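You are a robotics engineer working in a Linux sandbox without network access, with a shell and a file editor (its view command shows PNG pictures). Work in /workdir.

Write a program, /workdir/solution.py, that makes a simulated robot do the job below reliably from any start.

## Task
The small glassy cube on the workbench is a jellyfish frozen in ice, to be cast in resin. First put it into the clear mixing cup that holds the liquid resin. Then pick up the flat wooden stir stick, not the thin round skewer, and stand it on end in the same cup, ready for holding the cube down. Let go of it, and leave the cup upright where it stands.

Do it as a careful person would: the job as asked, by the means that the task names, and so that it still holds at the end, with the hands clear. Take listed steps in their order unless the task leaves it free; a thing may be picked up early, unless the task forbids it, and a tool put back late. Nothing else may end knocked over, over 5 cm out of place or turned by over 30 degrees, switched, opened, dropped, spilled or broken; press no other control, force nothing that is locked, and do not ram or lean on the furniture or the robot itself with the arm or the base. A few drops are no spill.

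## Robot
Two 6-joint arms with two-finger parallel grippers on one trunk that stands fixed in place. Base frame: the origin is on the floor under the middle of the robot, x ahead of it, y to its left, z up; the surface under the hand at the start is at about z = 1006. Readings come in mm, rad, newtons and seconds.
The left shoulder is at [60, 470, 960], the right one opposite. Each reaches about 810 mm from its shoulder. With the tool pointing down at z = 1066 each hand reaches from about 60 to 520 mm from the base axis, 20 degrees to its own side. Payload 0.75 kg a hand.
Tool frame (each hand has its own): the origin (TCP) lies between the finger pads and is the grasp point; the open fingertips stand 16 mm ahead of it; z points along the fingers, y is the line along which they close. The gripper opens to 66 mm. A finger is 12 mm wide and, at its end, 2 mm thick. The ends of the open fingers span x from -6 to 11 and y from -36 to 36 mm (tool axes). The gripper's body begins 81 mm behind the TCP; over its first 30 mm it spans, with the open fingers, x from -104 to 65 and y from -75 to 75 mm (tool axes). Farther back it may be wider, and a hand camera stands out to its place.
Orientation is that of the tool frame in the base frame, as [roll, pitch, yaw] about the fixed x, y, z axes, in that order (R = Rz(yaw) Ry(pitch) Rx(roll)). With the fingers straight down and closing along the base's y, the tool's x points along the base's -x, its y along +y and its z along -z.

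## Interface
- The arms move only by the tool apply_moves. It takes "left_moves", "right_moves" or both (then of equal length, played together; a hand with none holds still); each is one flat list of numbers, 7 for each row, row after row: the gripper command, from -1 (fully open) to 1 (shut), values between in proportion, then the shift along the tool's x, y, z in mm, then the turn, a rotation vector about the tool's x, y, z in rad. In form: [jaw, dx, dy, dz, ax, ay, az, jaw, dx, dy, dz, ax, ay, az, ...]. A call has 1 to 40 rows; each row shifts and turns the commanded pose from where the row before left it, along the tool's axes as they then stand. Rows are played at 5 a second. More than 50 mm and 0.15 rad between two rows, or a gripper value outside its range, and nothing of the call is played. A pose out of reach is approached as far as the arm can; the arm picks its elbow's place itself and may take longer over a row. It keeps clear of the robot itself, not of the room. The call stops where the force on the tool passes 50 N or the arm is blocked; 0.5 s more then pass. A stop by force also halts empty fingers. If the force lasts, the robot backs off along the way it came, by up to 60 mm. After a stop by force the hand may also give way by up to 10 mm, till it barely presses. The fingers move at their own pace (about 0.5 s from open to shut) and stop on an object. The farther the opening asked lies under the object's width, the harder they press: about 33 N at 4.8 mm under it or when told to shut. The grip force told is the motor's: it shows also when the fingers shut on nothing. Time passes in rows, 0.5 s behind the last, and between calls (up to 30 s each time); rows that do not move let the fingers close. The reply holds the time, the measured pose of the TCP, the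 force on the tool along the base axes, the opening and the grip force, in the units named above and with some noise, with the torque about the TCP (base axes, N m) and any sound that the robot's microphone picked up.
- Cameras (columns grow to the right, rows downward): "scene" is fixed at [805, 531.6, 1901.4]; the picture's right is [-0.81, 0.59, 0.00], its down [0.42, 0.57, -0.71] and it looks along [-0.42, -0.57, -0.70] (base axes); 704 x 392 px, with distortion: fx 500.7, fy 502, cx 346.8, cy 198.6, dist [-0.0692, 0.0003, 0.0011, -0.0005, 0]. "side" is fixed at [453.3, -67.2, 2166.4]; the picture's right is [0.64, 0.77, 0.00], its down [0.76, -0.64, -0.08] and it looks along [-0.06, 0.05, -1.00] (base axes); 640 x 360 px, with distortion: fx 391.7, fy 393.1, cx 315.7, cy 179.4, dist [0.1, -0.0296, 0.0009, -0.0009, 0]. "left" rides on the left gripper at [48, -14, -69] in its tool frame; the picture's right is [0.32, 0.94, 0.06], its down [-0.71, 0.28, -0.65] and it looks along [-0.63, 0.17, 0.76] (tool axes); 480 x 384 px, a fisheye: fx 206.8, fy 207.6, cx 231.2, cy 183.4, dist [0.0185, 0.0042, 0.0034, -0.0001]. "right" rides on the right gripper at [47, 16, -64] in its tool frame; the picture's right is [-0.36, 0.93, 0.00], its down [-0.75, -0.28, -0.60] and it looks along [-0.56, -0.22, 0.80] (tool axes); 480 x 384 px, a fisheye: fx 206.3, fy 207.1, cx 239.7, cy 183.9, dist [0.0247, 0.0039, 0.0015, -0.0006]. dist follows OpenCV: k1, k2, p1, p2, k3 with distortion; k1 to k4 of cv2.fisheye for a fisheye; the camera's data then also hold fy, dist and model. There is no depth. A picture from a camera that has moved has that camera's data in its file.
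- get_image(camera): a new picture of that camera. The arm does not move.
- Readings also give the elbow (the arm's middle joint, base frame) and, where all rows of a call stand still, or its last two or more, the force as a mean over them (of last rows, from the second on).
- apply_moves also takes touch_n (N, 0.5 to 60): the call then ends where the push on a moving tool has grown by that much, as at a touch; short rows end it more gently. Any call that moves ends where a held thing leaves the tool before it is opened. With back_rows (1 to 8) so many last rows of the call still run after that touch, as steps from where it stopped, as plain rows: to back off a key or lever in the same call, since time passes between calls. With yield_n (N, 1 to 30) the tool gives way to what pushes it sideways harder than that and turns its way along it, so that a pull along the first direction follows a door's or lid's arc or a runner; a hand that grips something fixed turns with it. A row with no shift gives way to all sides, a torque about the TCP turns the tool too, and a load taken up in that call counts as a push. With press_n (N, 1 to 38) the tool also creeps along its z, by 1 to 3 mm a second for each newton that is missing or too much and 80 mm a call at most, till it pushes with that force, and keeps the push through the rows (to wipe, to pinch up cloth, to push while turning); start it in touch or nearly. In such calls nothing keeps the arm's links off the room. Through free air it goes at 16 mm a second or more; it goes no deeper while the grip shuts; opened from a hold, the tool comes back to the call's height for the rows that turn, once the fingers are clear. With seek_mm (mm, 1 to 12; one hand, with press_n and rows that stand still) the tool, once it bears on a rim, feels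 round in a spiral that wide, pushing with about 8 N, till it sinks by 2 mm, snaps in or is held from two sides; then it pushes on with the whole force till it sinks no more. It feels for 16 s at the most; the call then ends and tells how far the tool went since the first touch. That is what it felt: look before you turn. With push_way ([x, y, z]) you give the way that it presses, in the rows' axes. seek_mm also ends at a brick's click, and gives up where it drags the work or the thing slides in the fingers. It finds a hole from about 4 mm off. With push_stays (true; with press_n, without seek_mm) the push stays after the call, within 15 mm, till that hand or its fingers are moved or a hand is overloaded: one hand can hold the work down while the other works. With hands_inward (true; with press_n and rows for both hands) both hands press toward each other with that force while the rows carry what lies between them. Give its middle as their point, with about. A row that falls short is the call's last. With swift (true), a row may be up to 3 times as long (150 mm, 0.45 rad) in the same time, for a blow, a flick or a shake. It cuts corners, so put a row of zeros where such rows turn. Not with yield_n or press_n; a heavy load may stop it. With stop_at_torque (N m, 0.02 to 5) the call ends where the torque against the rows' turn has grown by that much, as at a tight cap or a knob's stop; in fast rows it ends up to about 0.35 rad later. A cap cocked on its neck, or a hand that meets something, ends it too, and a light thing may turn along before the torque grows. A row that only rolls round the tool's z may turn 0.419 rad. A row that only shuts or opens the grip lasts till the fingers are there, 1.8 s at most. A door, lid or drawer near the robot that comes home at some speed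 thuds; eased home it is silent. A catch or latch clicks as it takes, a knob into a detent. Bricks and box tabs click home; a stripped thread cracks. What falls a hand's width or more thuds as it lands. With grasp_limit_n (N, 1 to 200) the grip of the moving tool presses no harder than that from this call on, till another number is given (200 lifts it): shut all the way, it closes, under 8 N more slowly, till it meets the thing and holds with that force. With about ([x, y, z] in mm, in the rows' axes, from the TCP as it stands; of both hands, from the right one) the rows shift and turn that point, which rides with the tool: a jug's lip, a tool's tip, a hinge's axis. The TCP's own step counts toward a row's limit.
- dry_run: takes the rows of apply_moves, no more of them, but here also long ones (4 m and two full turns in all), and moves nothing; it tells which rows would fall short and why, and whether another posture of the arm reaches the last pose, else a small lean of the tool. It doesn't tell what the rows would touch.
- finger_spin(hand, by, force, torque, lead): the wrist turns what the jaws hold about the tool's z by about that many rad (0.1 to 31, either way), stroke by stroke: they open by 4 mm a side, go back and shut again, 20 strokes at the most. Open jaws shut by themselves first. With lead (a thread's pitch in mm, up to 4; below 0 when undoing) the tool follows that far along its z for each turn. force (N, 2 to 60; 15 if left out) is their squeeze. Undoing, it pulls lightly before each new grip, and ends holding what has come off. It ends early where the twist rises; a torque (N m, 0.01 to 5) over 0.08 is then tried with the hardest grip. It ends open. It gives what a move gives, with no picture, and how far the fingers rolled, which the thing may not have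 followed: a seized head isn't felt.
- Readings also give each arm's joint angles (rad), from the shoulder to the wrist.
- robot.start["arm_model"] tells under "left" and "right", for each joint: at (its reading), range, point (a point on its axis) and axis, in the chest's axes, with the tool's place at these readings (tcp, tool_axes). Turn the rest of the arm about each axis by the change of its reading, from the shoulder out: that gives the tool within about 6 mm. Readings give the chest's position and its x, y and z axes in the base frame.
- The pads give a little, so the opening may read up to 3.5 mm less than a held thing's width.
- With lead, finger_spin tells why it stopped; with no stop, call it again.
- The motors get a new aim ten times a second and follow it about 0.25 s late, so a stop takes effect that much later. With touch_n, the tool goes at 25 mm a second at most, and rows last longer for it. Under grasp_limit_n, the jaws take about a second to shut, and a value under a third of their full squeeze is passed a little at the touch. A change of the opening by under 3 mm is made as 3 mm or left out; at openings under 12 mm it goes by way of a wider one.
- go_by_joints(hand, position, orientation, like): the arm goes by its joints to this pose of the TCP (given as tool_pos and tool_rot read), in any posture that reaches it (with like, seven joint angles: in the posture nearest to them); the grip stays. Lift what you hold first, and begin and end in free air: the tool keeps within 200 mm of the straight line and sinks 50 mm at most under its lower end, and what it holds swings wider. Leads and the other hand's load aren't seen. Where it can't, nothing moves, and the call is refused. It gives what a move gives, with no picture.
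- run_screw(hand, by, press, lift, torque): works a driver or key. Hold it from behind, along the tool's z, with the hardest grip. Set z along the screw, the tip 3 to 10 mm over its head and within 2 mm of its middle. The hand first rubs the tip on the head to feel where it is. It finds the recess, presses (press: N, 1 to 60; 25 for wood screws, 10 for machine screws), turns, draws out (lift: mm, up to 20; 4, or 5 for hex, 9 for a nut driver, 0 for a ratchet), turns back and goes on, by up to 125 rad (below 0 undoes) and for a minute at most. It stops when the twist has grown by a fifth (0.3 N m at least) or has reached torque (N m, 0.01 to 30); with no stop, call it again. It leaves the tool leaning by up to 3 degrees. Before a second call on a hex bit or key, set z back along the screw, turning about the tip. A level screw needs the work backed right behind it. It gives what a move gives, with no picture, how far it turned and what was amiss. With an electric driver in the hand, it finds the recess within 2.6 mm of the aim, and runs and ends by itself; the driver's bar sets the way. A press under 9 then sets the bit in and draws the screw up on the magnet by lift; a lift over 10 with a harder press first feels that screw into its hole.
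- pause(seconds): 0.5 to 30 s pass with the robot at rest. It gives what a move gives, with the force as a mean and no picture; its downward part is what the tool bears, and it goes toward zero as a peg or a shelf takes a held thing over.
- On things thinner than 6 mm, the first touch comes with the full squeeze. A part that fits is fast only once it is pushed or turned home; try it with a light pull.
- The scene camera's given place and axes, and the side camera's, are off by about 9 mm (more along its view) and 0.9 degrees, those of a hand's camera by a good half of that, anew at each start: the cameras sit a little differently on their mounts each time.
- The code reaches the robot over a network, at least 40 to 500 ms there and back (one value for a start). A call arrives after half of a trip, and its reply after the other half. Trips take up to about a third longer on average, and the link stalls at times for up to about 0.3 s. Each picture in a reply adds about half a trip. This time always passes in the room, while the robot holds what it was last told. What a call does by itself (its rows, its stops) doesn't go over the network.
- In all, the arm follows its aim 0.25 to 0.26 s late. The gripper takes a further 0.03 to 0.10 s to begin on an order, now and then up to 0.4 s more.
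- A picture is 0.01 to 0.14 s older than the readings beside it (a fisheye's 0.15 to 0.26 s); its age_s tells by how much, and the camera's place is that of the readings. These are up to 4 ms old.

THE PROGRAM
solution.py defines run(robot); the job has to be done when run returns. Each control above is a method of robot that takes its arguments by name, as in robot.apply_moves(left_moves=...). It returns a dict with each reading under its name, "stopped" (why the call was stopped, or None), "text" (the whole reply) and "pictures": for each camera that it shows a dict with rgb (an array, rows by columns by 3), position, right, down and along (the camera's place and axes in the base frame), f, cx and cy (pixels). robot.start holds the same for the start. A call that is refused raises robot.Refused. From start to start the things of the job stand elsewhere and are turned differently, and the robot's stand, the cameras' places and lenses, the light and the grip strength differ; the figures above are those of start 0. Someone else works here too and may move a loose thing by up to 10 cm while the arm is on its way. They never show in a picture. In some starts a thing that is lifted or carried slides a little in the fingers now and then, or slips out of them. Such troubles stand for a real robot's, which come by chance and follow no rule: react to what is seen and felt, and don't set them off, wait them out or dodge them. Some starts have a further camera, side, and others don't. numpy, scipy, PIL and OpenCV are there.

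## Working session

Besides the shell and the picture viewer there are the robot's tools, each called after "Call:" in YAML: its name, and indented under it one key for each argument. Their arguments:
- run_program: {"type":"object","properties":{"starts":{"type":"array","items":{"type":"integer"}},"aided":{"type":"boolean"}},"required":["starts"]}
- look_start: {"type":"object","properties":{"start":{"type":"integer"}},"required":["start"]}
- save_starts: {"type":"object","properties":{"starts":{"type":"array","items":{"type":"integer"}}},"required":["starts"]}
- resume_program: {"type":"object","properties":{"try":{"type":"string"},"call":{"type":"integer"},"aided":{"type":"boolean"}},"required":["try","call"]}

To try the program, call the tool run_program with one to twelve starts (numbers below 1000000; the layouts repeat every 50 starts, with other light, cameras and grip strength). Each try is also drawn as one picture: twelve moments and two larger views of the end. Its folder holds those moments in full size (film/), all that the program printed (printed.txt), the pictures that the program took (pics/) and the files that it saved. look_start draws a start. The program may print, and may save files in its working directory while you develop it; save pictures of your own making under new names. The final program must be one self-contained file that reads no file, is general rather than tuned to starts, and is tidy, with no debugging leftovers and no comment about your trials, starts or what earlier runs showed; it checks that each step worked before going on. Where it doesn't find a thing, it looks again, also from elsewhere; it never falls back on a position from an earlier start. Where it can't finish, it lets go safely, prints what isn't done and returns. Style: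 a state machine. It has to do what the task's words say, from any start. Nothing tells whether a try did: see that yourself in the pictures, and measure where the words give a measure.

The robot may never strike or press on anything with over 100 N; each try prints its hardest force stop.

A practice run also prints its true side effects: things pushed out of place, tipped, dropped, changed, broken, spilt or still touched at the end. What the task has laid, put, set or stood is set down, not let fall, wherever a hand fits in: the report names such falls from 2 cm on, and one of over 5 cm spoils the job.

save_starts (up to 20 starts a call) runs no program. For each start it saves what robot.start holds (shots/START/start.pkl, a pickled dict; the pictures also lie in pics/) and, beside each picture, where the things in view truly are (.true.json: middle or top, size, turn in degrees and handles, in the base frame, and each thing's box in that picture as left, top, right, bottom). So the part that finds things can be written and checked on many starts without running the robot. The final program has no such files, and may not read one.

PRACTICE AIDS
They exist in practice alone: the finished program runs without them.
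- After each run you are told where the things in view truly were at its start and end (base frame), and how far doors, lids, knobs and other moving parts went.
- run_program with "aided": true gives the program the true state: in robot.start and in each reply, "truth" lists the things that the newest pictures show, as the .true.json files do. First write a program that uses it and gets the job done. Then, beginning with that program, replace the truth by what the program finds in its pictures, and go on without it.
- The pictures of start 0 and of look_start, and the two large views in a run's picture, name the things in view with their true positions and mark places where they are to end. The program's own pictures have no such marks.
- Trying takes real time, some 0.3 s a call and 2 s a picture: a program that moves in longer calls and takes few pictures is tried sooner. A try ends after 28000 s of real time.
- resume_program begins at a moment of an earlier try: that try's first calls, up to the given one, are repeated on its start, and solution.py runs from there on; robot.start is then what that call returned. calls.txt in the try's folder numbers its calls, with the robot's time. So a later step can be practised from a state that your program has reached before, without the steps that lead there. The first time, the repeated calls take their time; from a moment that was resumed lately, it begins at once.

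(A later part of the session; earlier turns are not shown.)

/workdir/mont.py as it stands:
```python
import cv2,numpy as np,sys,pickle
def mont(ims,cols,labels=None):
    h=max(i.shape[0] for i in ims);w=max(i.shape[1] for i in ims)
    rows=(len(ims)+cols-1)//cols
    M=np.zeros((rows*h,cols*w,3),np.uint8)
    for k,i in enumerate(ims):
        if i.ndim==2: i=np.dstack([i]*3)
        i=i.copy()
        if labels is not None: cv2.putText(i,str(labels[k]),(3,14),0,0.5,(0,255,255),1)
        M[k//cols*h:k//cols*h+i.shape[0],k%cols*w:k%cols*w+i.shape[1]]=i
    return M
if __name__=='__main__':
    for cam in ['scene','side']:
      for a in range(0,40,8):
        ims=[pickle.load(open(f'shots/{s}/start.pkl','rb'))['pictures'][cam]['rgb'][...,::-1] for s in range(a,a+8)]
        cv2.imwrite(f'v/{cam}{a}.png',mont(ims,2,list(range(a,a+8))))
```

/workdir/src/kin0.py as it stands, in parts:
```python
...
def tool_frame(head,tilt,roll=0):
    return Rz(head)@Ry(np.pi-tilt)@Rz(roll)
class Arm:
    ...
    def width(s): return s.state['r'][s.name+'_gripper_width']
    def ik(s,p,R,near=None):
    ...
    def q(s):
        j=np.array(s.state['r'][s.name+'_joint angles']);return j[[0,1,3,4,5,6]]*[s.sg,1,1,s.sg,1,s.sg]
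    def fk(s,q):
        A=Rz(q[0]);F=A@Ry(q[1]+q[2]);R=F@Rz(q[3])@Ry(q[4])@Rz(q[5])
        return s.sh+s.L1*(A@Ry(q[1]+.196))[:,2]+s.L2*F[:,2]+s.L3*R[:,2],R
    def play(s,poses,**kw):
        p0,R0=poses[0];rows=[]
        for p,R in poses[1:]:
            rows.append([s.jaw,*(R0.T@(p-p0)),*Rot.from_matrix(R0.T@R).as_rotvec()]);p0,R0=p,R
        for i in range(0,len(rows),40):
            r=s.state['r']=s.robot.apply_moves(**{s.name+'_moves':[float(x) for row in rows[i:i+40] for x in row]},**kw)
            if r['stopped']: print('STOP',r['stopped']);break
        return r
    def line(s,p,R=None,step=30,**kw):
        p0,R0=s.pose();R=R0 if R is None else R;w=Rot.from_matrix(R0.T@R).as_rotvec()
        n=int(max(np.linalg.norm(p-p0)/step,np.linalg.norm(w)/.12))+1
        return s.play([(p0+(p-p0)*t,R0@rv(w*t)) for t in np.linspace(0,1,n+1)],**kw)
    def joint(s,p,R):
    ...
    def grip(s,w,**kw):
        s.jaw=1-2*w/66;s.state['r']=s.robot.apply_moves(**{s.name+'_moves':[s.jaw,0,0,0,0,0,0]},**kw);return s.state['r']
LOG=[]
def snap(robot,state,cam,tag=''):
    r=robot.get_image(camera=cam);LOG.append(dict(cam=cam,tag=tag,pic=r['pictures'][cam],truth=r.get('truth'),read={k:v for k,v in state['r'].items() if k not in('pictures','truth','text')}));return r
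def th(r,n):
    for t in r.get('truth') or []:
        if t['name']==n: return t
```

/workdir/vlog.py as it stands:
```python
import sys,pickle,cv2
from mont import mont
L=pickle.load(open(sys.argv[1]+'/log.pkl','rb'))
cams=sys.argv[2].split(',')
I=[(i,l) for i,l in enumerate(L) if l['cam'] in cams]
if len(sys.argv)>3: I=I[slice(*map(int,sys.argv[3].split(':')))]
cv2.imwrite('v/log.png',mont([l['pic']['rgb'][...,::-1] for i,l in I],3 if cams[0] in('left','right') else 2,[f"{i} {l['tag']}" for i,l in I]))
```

View /workdir/v/a.png

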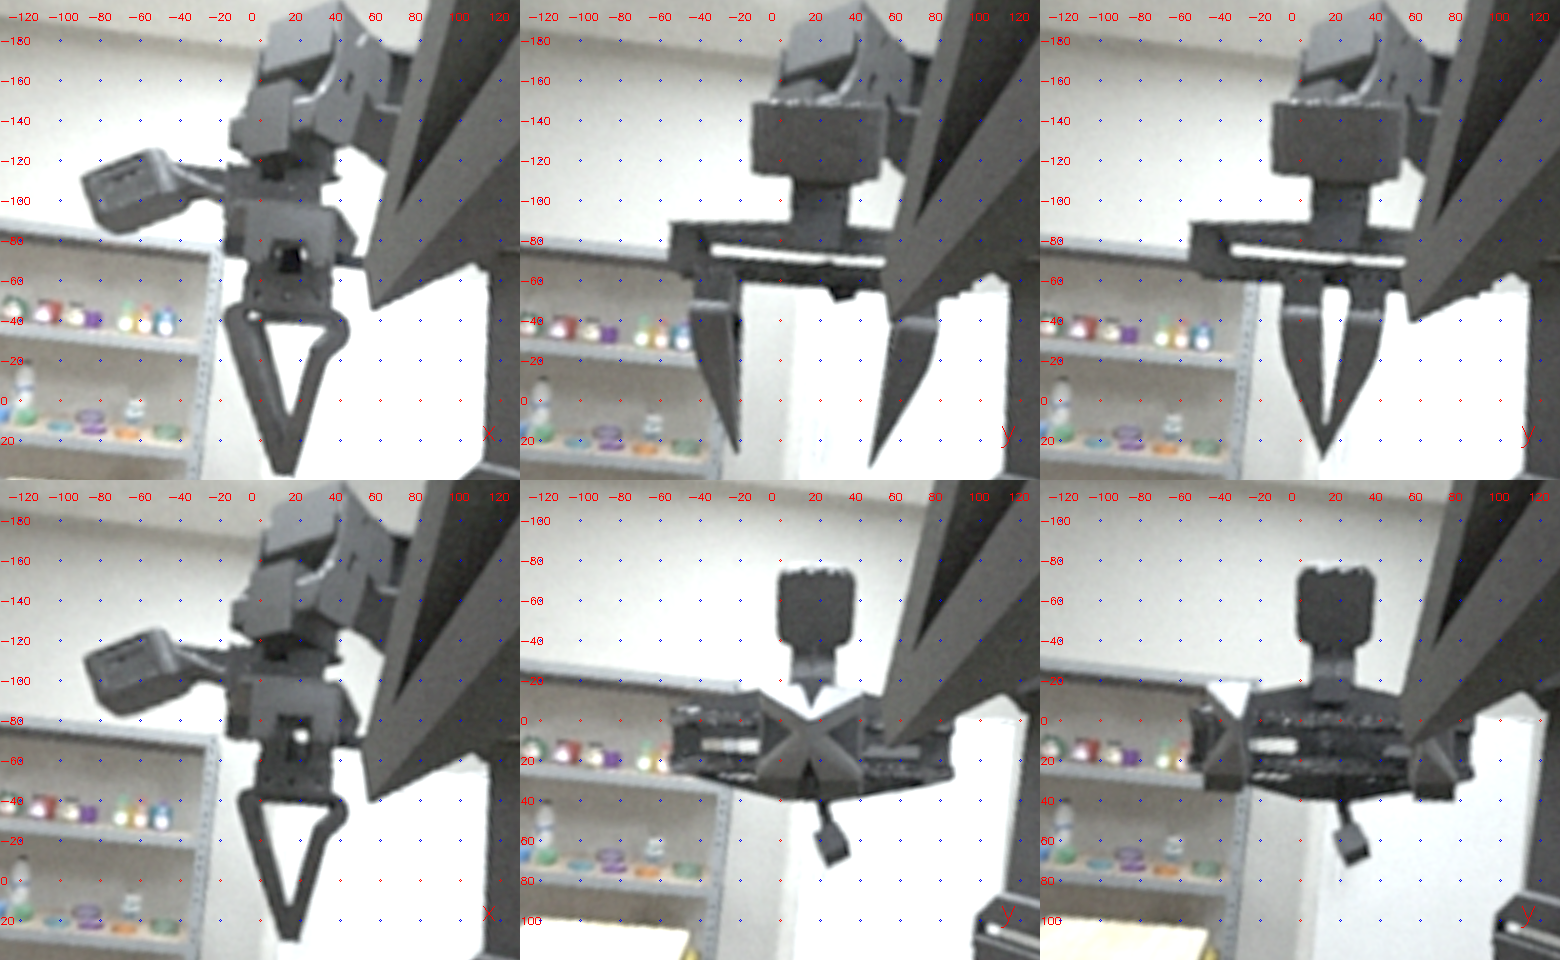

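```bash
cd /workdir
cat src/kin0.py > solution.py; cat >> solution.py <<'E'
def run(robot):
  try:
    S={'r':robot.start};A=Arm(robot,'left',S);B=Arm(robot,'right',S)
    B.joint(np.array([300,-470,1200.]),tool_frame(0,0))
    cube=th(robot.start,'jellyfish ice cube');cup=th(robot.start,'mixing cup');st=th(robot.start,'stir stick')
    c=np.array(cube['centre']);u=np.array(cup['centre']);z0=cup['foot_top_z'][0];rim=cup['foot_top_z'][1]
    head=np.arctan2(*(c-A.sh)[1::-1]);y=np.radians(cube['yaw']);y=head+(y-head+np.pi/4)%(np.pi/2)-np.pi/4
    R=tool_frame(y,0.3);g=c+[0,0,14]
    A.joint(g+[0,0,160],R);A.line(g+[0,0,50],R);A.line(g,R,10);A.grip(0);A.line(g+[0,0,170],R)
    head=np.arctan2(*(u-A.sh)[1::-1]);p=np.array([u[0],u[1],rim+55])
    for t in np.arange(.2,1.5,.05):
        R=tool_frame(head,t)
        if np.linalg.norm(p-210*R[:,2]-A.sh)<590: break
    p=p-10*R[:,2]
    A.joint(p,R);S['r']=robot.pause(seconds=.5);A.line(p-[0,0,50],R,10);r=S['r']=robot.pause(seconds=.5);print('tilt',t,th(r,'jellyfish ice cube'),A.pose()[0],A.width());snap(robot,S,'left','in')
    A.grip(A.width()+10);A.line(p,R);snap(robot,S,'left','out')
    A.joint(np.array([300,470,1200.]),tool_frame(0,0))
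    a=np.radians(st['yaw']);d=np.array([np.cos(a),np.sin(a),0]);c=np.array(st['centre']);Ls=st['size'][0]
    if d@(c-B.sh)<0:d=-d
    tilt=.52
    R=tool_frame(np.arctan2(d[1],d[0]),tilt);tip=c-d*(Ls/2-20);tip[2]=z0;g=tip-R@[7,0,16]
    B.jaw=1-2*40/66
    B.joint(g+[0,0,150],R);S['r']=robot.pause(seconds=.5);snap(robot,S,'right','high')
    B.line(g+[0,0,40],R);S['r']=robot.pause(seconds=.5);snap(robot,S,'right','low')
    B.line(g+[0,0,8],R,10);S['r']=robot.pause(seconds=.5)
    for i in range(7):
        B.line(B.pose()[0]-[0,0,2]);print(B.pose()[0]-g,S['r']['right_wrist_force'],S['r']['right_moment'])
    snap(robot,S,'right','at')
    r=B.grip(0);print('w',B.width(),r['right_finger_force'],th(r,'stir stick'));snap(robot,S,'right','shut')
    r=B.line(g+[0,0,200],R);print('w',B.width(),th(r,'stir stick'));snap(robot,S,'right','up')
    dl=R.T@d;tipl=np.array([7,0,16])+dl*(Ls-20)+R.T@[0,0,2]
    h=np.arctan2(*(u-B.sh)[1::-1]);e=np.array([np.cos(h),np.sin(h),0])
    def pose(x,z,lam):
        Rp=tool_frame(h+.25,np.pi/2-tilt+lam,np.pi)
        return np.array([u[0],u[1],z])+e*x-Rp@tipl,Rp
    lam=.3
    r=B.joint(*pose(-25,rim+25,lam));r=S['r']=robot.pause(seconds=.5);print(B.q(),'w',B.width(),th(r,'stir stick'));snap(robot,S,'right','over');snap(robot,S,'scene')
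    for z,l in [(rim-10,.2),(rim-50,.1),(rim-90,.08),(z0+8,.08)]:
        B.line(*pose(-27,z,l),10);r=S['r']=robot.pause(seconds=.5);print(z,th(r,'stir stick'),th(r,'jellyfish ice cube')['centre'],th(r,'mixing cup')['centre']);snap(robot,S,'right','in')
    B.grip(45)
    for i in range(4):
        r=S['r']=robot.pause(seconds=2);print(th(r,'stir stick'),th(r,'jellyfish ice cube')['centre'])
        if i==0: p,R=B.pose();B.line(p-R[:,2]*50+[0,0,60])
    snap(robot,S,'right','end');snap(robot,S,'scene')
  finally: pickle.dump(LOG,open('log.pkl','wb'))
E
```

```text
(no output)
```

Call:
run_program:
  starts: [20]
  aided: true

```text
start 20: the program ran to its end; ended at 86 s after 59 calls; force stops 0; side effects: none; picture: runs/007_start20/film.png
truly, at the start (base frame, mm): jellyfish ice cube middle [306.0, 9.0, 905.0], turned -165.0 degrees; mixing cup middle [445.0, -33.0, 947.0], turned -72.0 degrees; stir stick middle [442.0, -203.0, 889.0], turned -89.0 degrees; stick tin middle [382.0, -206.0, 939.0], turned -91.0 degrees; kitchen scale tare button middle [534.0, 401.0, 905.0], slid to -0.0 (shut 0.0, open 2.0); bamboo skewer middle [564.0, -138.0, 889.0], turned 29.0 degrees; sanding block middle [478.0, -361.0, 900.0], turned -77.0 degrees; kitchen scale middle [618.0, 449.0, 896.0], turned -93.0 degrees; ice cube mould middle [618.0, 611.0, 914.0], turned -111.0 degrees
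truly, at the end (base frame, mm): jellyfish ice cube middle [455.0, -25.0, 964.0], turned -141.0 degrees; mixing cup middle [444.0, -34.0, 947.0], turned -72.0 degrees; stir stick middle [423.0, -50.0, 980.0], turned -105.0 degrees; stick tin middle [382.0, -206.0, 939.0], turned -91.0 degrees; bamboo skewer middle [564.0, -138.0, 889.0], turned 29.0 degrees; sanding block middle [478.0, -361.0, 900.0], turned -77.0 degrees; blue dye bottle cap middle [607.0, 145.0, 989.0], turned -84.0 degrees; kitchen scale tare button middle [534.0, 401.0, 905.0], slid to -0.0 (shut 0.0, open 2.0); tongs middle [647.0, -306.0, 902.0], turned -61.0 degrees; blue dye bottle middle [607.0, 145.0, 941.0], turned -84.0 degrees; kitchen scale middle [618.0, 449.0, 896.0], turned -93.0 degrees
truly, parts that move: kitchen scale tare button slides from 0 (shut) to 2 (open) mm: -0 at the start, -0 to -0 on the way, -0 at the end
'foot_top_z': [981.0, 1028.0]} [ 444.5  -31.4 1014.7] 42.5
[-0.52420741  1.56379176  6.23673216] [4.2, 1.8, 7.1] [-0.1, 0.35, 0.19]
[-0.12420741  1.56379176  5.53673216] [1.0, -0.4, 9.5] [-0.18, 0.41, 0.29]
[0.17579259 1.26379176 5.43673216] [6.6, -0.5, 13.6] [-0.2, 0.63, 0.35]
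[0.37579259 1.36379176 5.43673216] [3.0, -2.9, 15.9] [-0.22, 0.69, 0.37]
[0.57579259 1.16379176 5.33673216] [5.1, -3.6, 19.3] [-0.21, 0.88, 0.44]
[0.67579259 1.16379176 5.33673216] [3.6, -3.1, 20.6] [-0.23, 0.93, 0.44]
[0.77579259 1.16379176 5.33673216] [3.7, -5.1, 23.1] [-0.26, 1.0, 0.51]
w 19.8 33.0 {'name': 'stir stick', 'centre': [439.0, -201.0, 889.0], 'size': [188.0, 21.0, 3.0], 'yaw': -91.0, 'tilt': 1, 'foot_top_z': [887.0, 891.0]}
w 19.5 {'name': 'stir stick', 'centre': [446.0, -203.0, 1042.0], 'size': [188.0, 21.0, 3.0], 'yaw': -89.0, 'tilt': 9, 'foot_top_z': [1026.0, 1059.0]}
[ 0.653 -0.152  1.815 -1.887 -0.45  -1.347] w 19.5 {'name': 'stir stick', 'centre': [411.0, -67.0, 1120.0], 'size': [188.0, 21.0, 3.0], 'yaw': -125.0, 'tilt': 108, 'foot_top_z': [1029.0, 1211.0]}
996.0 {'name': 'stir stick', 'centre': [407.0, -67.0, 1087.0], 'size': [188.0, 21.0, 3.0], 'yaw': -126.0, 'tilt': 101, 'foot_top_z': [994.0, 1180.0]} [448.0, -40.0, 963.0] [445.0, -33.0, 947.0]
956.0 {'name': 'stir stick', 'centre': [417.0, -57.0, 1039.0], 'size': [188.0, 21.0, 3.0], 'yaw': -135.0, 'tilt': 95, 'foot_top_z': [945.0, 1133.0]} [450.0, -37.0, 963.0] [445.0, -33.0, 947.0]
916.0 {'name': 'stir stick', 'centre': [422.0, -53.0, 1010.0], 'size': [188.0, 21.0, 3.0], 'yaw': -143.0, 'tilt': 95, 'foot_top_z': [915.0, 1104.0]} [453.0, -34.0, 962.0] [445.0, -33.0, 947.0]
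895.0 {'name': 'stir stick', 'centre': [417.0, -53.0, 985.0], 'size': [188.0, 21.0, 3.0], 'yaw': -138.0, 'tilt': 95, 'foot_top_z': [891.0, 1080.0]} [448.0, -36.0, 963.0] [444.0, -34.0, 947.0]
{'name': 'stir stick', 'centre': [423.0, -50.0, 980.0], 'size': [188.0, 21.0, 3.0], 'yaw': -105.0, 'tilt': 116, 'foot_top_z': [894.0, 1065.0]} [455.0, -25.0, 964.0]
{'name': 'stir stick', 'centre': [423.0, -50.0, 980.0], 'size': [188.0, 21.0, 3.0], 'yaw': -106.0, 'tilt': 116, 'foot_top_z': [894.0, 1065.0]} [455.0, -25.0, 964.0]
{'name': 'stir stick', 'centre': [423.0, -50.0, 980.0], 'size': [188.0, 21.0, 3.0], 'yaw': -105.0, 'tilt': 116, 'foot_top_z': [894.0, 1065.0]} [455.0, -25.0, 964.0]
{'name': 'stir stick', 'centre': [423.0, -50.0, 980.0], 'size': [188.0, 21.0, 3.0], 'yaw': -105.0, 'tilt': 116, 'foot_top_z': [894.0, 1065.0]} [455.0, -25.0, 964.0]
```

```bash
cd /workdir; d=$(ls -d runs/*_start20 | tail -1); head -c 1500 $d/printed.txt; python3 vlog.py $d right
```

```text
tilt 0.5999999999999999 {'name': 'jellyfish ice cube', 'centre': [448.0, -33.0, 1004.0], 'size': [43.0, 43.0, 36.0], 'yaw': -141.0, 'tilt': 16, 'foot_top_z': [981.0, 1028.0]} [ 444.5  -31.4 1014.7] 42.5
[-0.52420741  1.56379176  6.23673216] [4.2, 1.8, 7.1] [-0.1, 0.35, 0.19]
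[-0.12420741  1.56379176  5.53673216] [1.0, -0.4, 9.5] [-0.18, 0.41, 0.29]
[0.17579259 1.26379176 5.43673216] [6.6, -0.5, 13.6] [-0.2, 0.63, 0.35]
[0.37579259 1.36379176 5.43673216] [3.0, -2.9, 15.9] [-0.22, 0.69, 0.37]
[0.57579259 1.16379176 5.33673216] [5.1, -3.6, 19.3] [-0.21, 0.88, 0.44]
[0.67579259 1.16379176 5.33673216] [3.6, -3.1, 20.6] [-0.23, 0.93, 0.44]
[0.77579259 1.16379176 5.33673216] [3.7, -5.1, 23.1] [-0.26, 1.0, 0.51]
w 19.8 33.0 {'name': 'stir stick', 'centre': [439.0, -201.0, 889.0], 'size': [188.0, 21.0, 3.0], 'yaw': -91.0, 'tilt': 1, 'foot_top_z': [887.0, 891.0]}
w 19.5 {'name': 'stir stick', 'centre': [446.0, -203.0, 1042.0], 'size': [188.0, 21.0, 3.0], 'yaw': -89.0, 'tilt': 9, 'foot_top_z': [1026.0, 1059.0]}
[ 0.653 -0.152  1.815 -1.887 -0.45  -1.347] w 19.5 {'name': 'stir stick', 'centre': [411.0, -67.0, 1120.0], 'size': [188.0, 21.0, 3.0], 'yaw': -125.0, 'tilt': 108, 'foot_top_z': [1029.0, 1211.0]}
996.0 {'name': 'stir stick', 'centre': [407.0, -67.0, 1087.0], 'size': [188.0, 21.0, 3.0], 'yaw': -126.0, 'tilt': 101, 'foot_top_z': [994.0, 1180.0]} [448.0, -40.0, 963.0] [445.0, -33.0, 947.0]
956.0 {'name': 'stir stick', 'centre': [417.0, -57.0, 1039.0], 'size': [188.0, 21.0, 3.0], 'ya
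```

View /workdir/v/log.png

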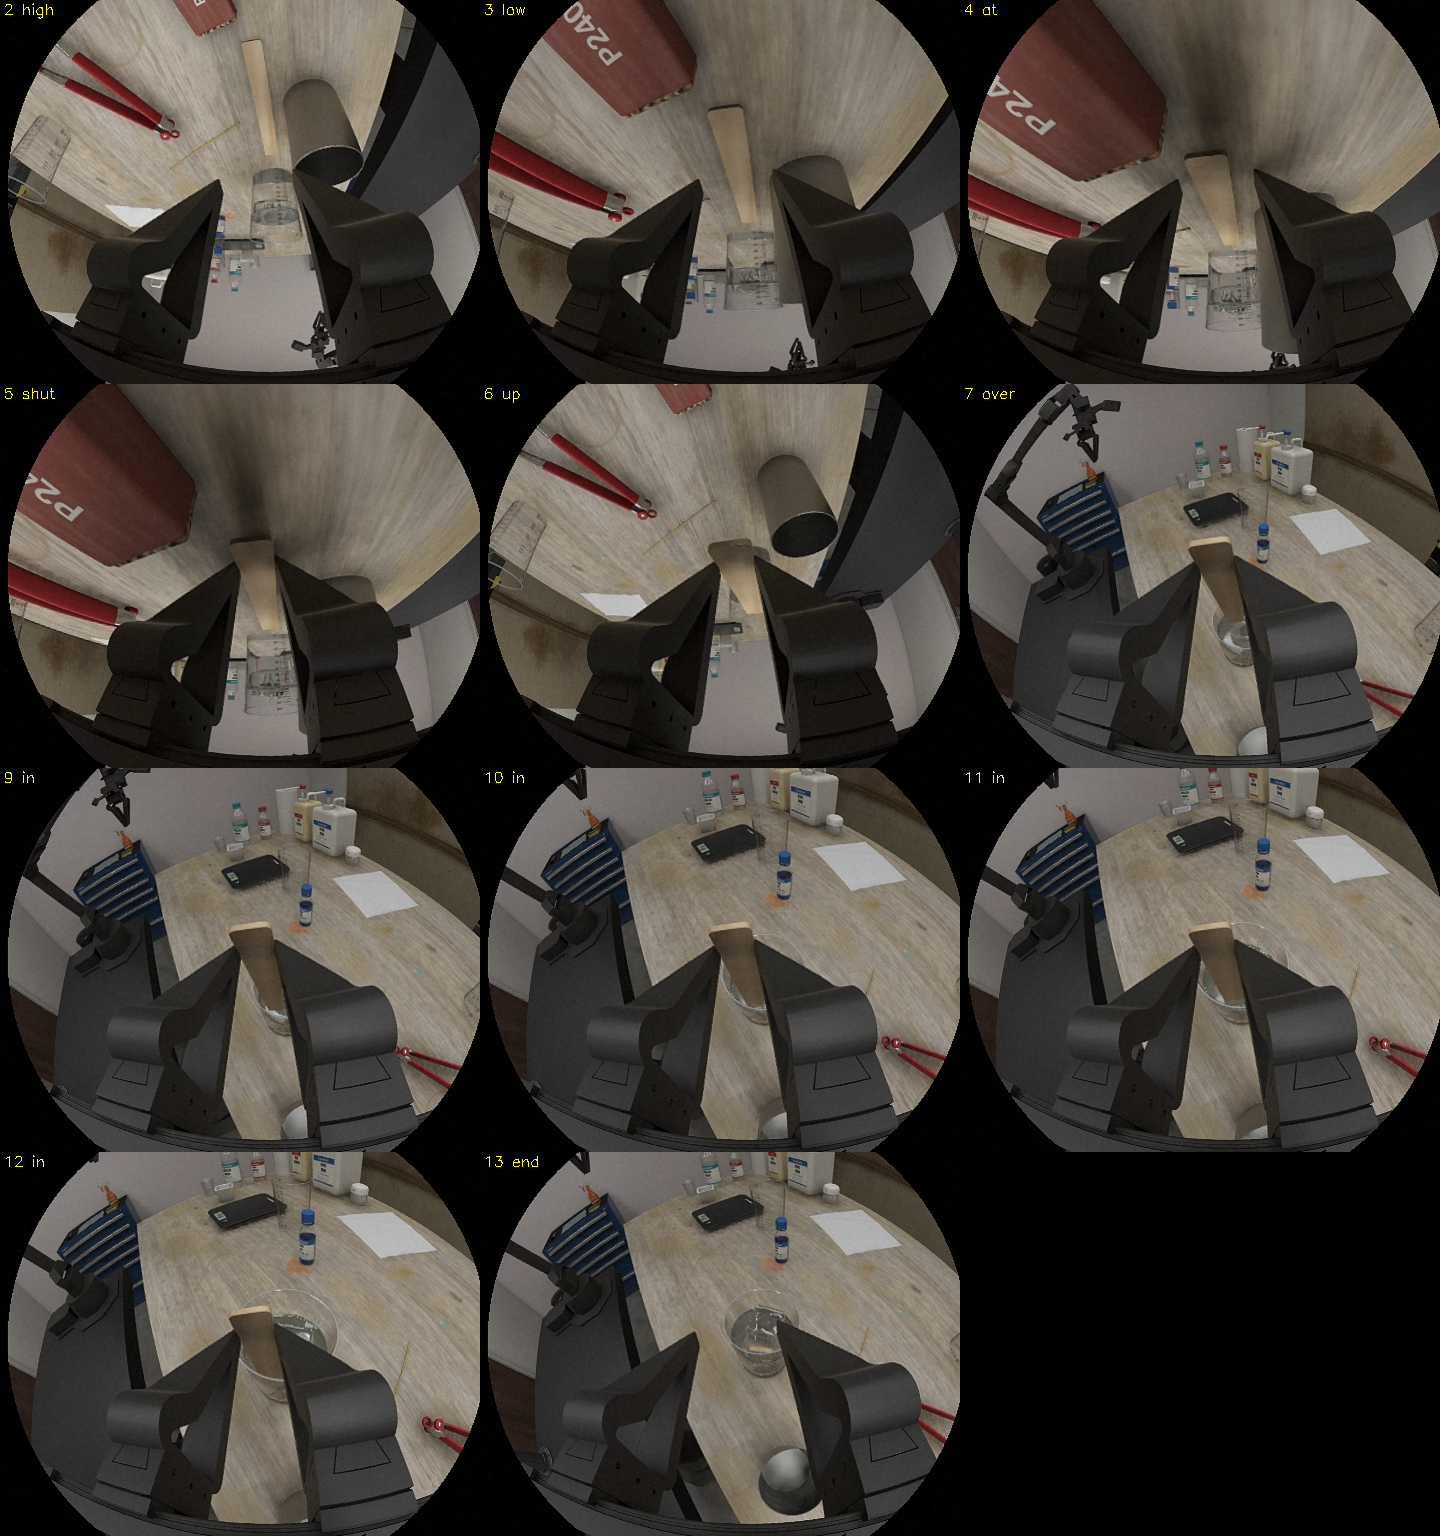

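```bash
cd /workdir
cat src/kin0.py > solution.py; cat >> solution.py <<'E'
def run(robot):
    np.set_printoptions(precision=1,suppress=True,linewidth=200)
    S={'r':robot.start};B=Arm(robot,'right',S)
    rng=np.random.default_rng(0)
    q=B.q();base=B.ik(np.array([480,-300,1130.]),tool_frame(.9,.6))
    def go(q1,n):
        nonlocal q
        B.play([B.fk(q+(q1-q)*t) for t in np.linspace(0,1,n+1)])
        d=q1-q;q=q1;a=B.q();S['r']=robot.pause(seconds=1)
        print(np.round(d*1000).astype(int),'lag',np.round((q-a)*1000).astype(int),np.round((q-B.q())*1000).astype(int),B.fk(q)[0]-B.pose()[0],S['r']['right_wrist_force'])
    go(base,15)
    for i in range(7): go(base+rng.uniform(-.1,.1,6),8)
    for s in [1]*6+[-1]*7: go(q+s*.004,1)
E
```

```text
(no output)
```

Call:
run_program:
  starts: [10,21]
  aided: true

```text
start 10: the program ran to its end; ended at 63 s after 42 calls; force stops 0; side effects: none; picture: runs/008_start10/film.png
truly, at the start (base frame, mm): jellyfish ice cube middle [421.0, 173.0, 932.0], turned -122.0 degrees; mixing cup middle [437.0, -1.0, 978.0], turned -71.0 degrees; stir stick middle [451.0, -190.0, 914.0], turned -101.0 degrees; sanding block middle [480.0, -374.0, 926.0], turned -45.0 degrees; sanding block middle [552.0, -481.0, 926.0], turned -48.0 degrees; stick tin middle [383.0, -189.0, 970.0], turned -53.0 degrees; kitchen scale tare button middle [613.0, 526.0, 932.0], slid to -0.0 (shut 0.0, open 2.0); hard felt polishing block middle [641.0, -408.0, 928.0], turned -147.0 degrees; spare mixing cup middle [681.0, 348.0, 976.0], turned -27.0 degrees
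truly, at the end (base frame, mm): jellyfish ice cube middle [421.0, 173.0, 932.0], turned -122.0 degrees; mixing cup middle [437.0, -1.0, 978.0], turned -71.0 degrees; stir stick middle [451.0, -190.0, 914.0], turned -101.0 degrees; sanding block middle [480.0, -374.0, 926.0], turned -45.0 degrees; stick tin middle [383.0, -189.0, 970.0], turned -53.0 degrees; tongs middle [616.0, -199.0, 928.0], turned 43.0 degrees; sanding block middle [552.0, -481.0, 926.0], turned -48.0 degrees; hard felt polishing block middle [641.0, -408.0, 928.0], turned -147.0 degrees; bamboo skewer middle [598.0, -81.0, 914.0], turned -53.0 degrees; spare mixing cup middle [855.0, -262.0, 976.0], turned -137.0 degrees; kitchen scale tare button middle [613.0, 526.0, 932.0], slid to -0.0 (shut 0.0, open 2.0); spare mixing cup middle [681.0, 348.0, 976.0], turned -27.0 degrees
truly, parts that move: kitchen scale tare button slides from 0 (shut) to 2 (open) mm: -0 at the start, -0 to -0 on the way, -0 at the end; vacuum chamber lid turns from 0 (shut) to 105 (open) degrees: -0 at the start, -0 to -0 on the way, -0 at the end
[ 231  343 -141  386 -679 -715] lag [ -1   8  -5  16 -10 -10] [-1  6 -5 16 -8 -8] [2.6 3.  0.7] [-14.5, -3.9, -8.6]
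[ 27 -46 -92 -97  63  83] lag [  0 -28 -13   3   3   1] [  0 -28 -13   5   3   1] [-5.1 -0.5 16.9] [1.0, -0.9, -8.2]
[  -6   92  101  184    1 -182] lag [-2  7  7 13  0 -4] [-2  5  7  9  0 -1] [-0.3  0.6 -4.1] [-2.6, -0.5, 2.7]
[  50 -139   37 -152    9  108] lag [  1 -29  11   6   1   2] [ -1 -29   9   7   1  -1] [-6.6 -1.   8.9] [16.6, 5.0, 8.2]
[-112   78 -140  -10  -39   21] lag [-10   7  -9  10  -2  -5] [-8  7 -6 10 -1 -5] [ 2.5 -1.2 -0.1] [-16.0, -2.8, -10.8]
[ 63  -8 194 171   3   1] lag [-1 -7 14 16  2 -3] [-1 -7 14 16  2 -3] [-4.   1.5 -1.4] [5.9, 1.0, 6.0]
[  15    1 -172  -52  -32  -68] lag [  0  -6 -10   6  -5  -5] [ 0 -6 -8  6 -5 -5] [0.2 1.3 6.8] [-8.8, -3.2, -8.6]
[-41 100 160 -73   9   2] lag [-4  4 19  5 -5 -3] [-4  2 16  5 -5 -3] [-1.1 -1.  -5.9] [2.6, 1.4, 6.7]
[4 4 4 4 4 4] lag [ 0  4 13  9 -1  1] [-2  4 11  9 -1 -1] [-1.3  0.8 -5.1] [1.6, -0.4, 7.0]
[4 4 4 4 4 4] lag [ 2  5 11  6  1  1] [ 2  5 11  4  0  1] [-2.3  1.4 -5.6] [-0.3, 0.4, 5.5]
[4 4 4 4 4 4] lag [ 1  3 12  8  2 -2] [ 1  3 12  8  2 -2] [-2.4  1.4 -5.1] [1.8, -0.3, 5.4]
[4 4 4 4 4 4] lag [-1  4 11 12  1 -6] [-2  4 11  9  1 -3] [-1.9  0.8 -4.5] [1.0, 1.0, 4.7]
[4 4 4 4 4 4] lag [2 6 8 6 1 1] [-2  5  9  7  1 -4] [-1.4  0.9 -4.3] [-0.8, -1.8, 2.1]
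[4 4 4 4 4 4] lag [-1  7  8 11  5 -4] [-1  5  8  4  2  3] [-1.3  0.4 -4.5] [-0.1, 0.7, 4.6]
[-4 -4 -4 -4 -4 -4] lag [-4  1  4  7 -4 -4] [-4  1  4  7 -4 -4] [ 0.6 -0.3 -1. ] [-8.5, -2.0, -2.8]
[-4 -4 -4 -4 -4 -4] lag [-6 -3  0  5 -6 -5] [-6 -3  0  5 -6 -5] [ 1.9 -1.2  2. ] [-9.9, -1.9, -2.9]
[-4 -4 -4 -4 -4 -4] lag [-6 -7 -2  8 -7 -9] [-6 -7 -2  8 -7 -9] [ 2.2 -0.9  4.7] [-11.2, -3.1, -5.0]
[-4 -4 -4 -4 -4 -4] lag [ -2 -11  -6   4  -4   1] [ -2 -11  -6   4  -4   1] [1.4 0.1 7. ] [-7.5, -1.3, -5.6]
[-4 -4 -4 -4 -4 -4] lag [ -4 -15  -3   2  -4  -3] [ -2 -15  -3   2  -4  -3] [ 0.7 -0.4  8.3] [-0.5, 0.3, -2.7]
[-4 -4 -4 -4 -4 -4] lag [ -3 -19   3   3  -8  -3] [ -1 -19   3   3  -8  -2] [-0.7 -0.1  7.6] [-1.3, 0.3, -2.7]
[-4 -4 -4 -4 -4 -4] lag [  0 -23  -1  -1  -9   1] [  0 -23  -1  -1  -4   3] [-1.4 -0.4 10.2] [2.0, 0.2, -1.4]

start 21: the program ran to its end; ended at 70 s after 42 calls; force stops 0; side effects: none; picture: runs/008_start21/film.png
truly, at the start (base frame, mm): jellyfish ice cube middle [507.0, 171.0, 924.0], turned 67.0 degrees; mixing cup middle [613.0, 19.0, 970.0], turned 70.0 degrees; stir stick middle [605.0, -231.0, 906.0], turned -107.0 degrees; stick tin middle [548.0, -242.0, 961.0], turned -32.0 degrees; sanding block middle [626.0, -428.0, 917.0], turned -49.0 degrees; sanding block middle [657.0, -550.0, 917.0], turned -105.0 degrees
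truly, at the end (base frame, mm): jellyfish ice cube middle [507.0, 171.0, 924.0], turned 67.0 degrees; mixing cup middle [613.0, 19.0, 970.0], turned 70.0 degrees; stir stick middle [605.0, -231.0, 906.0], turned -107.0 degrees; stick tin middle [548.0, -242.0, 961.0], turned -32.0 degrees; sanding block middle [626.0, -428.0, 917.0], turned -49.0 degrees; sanding block middle [657.0, -550.0, 917.0], turned -105.0 degrees; bamboo skewer middle [742.0, -154.0, 906.0], turned -73.0 degrees; tongs middle [813.0, -249.0, 920.0], turned 41.0 degrees; hard felt polishing block middle [765.0, -497.0, 919.0], turned -80.0 degrees
[ 227  341 -140  385 -679 -714] lag [  0   1   2  13 -17 -10] [  0   1   4  13 -14 -10] [1.5 2.3 0.5] [-11.5, -3.3, -5.0]
[ 27 -46 -92 -97  63  83] lag [  0 -26  -8   3   1   1] [  0 -26  -8   3  -1   1] [-4.8 -0.6 14.7] [1.8, 0.5, -8.8]
[  -6   92  101  184    1 -182] lag [-2  5 11 11  0  1] [-2  1 11 11 -5  1] [-0.2  0.2 -3.1] [-2.6, 0.7, 1.7]
[  50 -139   37 -152    9  108] lag [  1 -26   9   4  -3   4] [ -1 -26   8   7  -3  -1] [-5.3 -0.4  8.5] [15.0, 3.3, 7.1]
[-112   78 -140  -10  -39   21] lag [-5  3 -2  6 -9  2] [-3  3 -2  4 -8  2] [2.2 0.2 0.4] [-10.4, -1.1, -5.3]
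[ 63  -8 194 171   3   1] lag [-1 -5  7 16 -1 -5] [-1 -5  5 15 -1 -5] [-1.8  1.5  1.5] [7.0, 0.6, 6.6]
[  15    1 -172  -52  -32  -68] lag [ 3 -4 -5  1 -7 -3] [ 2 -4 -5  1 -7 -1] [0.3 1.  4.6] [-8.9, -4.0, -7.6]
[-41 100 160 -73   9   2] lag [-3  4  7  1 -1  2] [-3  4  5  1  0  4] [-0.1 -0.9 -3.6] [1.4, -0.2, 6.9]
[4 4 4 4 4 4] lag [1 2 9 7 1 1] [ 1  2  9  7 -1  1] [-2.1  1.7 -3.7] [-1.4, -0.7, 2.4]
[4 4 4 4 4 4] lag [4 5 6 8 3 3] [4 5 4 8 3 3] [-1.8  2.3 -3.6] [3.7, -0.8, 6.6]
[4 4 4 4 4 4] lag [ 4  2  7  3 -3  2] [ 2  2  7  6 -3 -2] [-0.9  1.8 -2. ] [-3.0, -2.0, 0.8]
[4 4 4 4 4 4] lag [1 6 5 7 1 1] [1 4 5 5 1 1] [-1.5  1.8 -3.4] [-0.6, -0.9, 3.5]
[4 4 4 4 4 4] lag [-2  3  9 11  1 -4] [-2  3  9  6 -1  3] [-1.8  0.4 -3.7] [-0.2, 1.4, 3.4]
[4 4 4 4 4 4] lag [ 0  5  8 10  2  3] [0 3 8 4 0 3] [-1.7  0.9 -3.4] [0.5, -0.2, 3.8]
[-4 -4 -4 -4 -4 -4] lag [-4 -2  4  6 -6  1] [-2 -2  4  6 -6  1] [ 0.5 -0.1  0.1] [-1.6, -0.6, 1.4]
[-4 -4 -4 -4 -4 -4] lag [-2 -6  0  2 -6 -3] [-2 -6  0  2 -6 -3] [ 0.9 -0.3  3. ] [-7.0, -1.4, -2.5]
[-4 -4 -4 -4 -4 -4] lag [ -3 -10  -2   5  -9  -2] [ -1 -10  -2   5  -9   0] [1.  0.9 5.8] [-6.2, 0.0, -4.3]
[-4 -4 -4 -4 -4 -4] lag [ -3 -14  -6   4  -6  -4] [ -2 -14  -4   4  -6  -4] [1.1 0.2 8.4] [-5.7, -1.7, -6.9]
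[-4 -4 -4 -4 -4 -4] lag [ -4 -18  -8   2  -4  -1] [ -2 -18  -8   2  -4   1] [ 1.  -0.1 11. ] [-3.7, -1.2, -6.6]
[-4 -4 -4 -4 -4 -4] lag [ -3 -22  -5   3  -7   0] [ -3 -22  -5   5  -3  -2] [-0.3  0.3 11.9] [3.0, -0.3, -3.8]
[-4 -4 -4 -4 -4 -4] lag [ -5 -26  -1   4  -7  -4] [ -5 -26  -1   4  -7  -4] [-0.7 -0.9 12.3] [-3.3, 0.3, -7.9]
```

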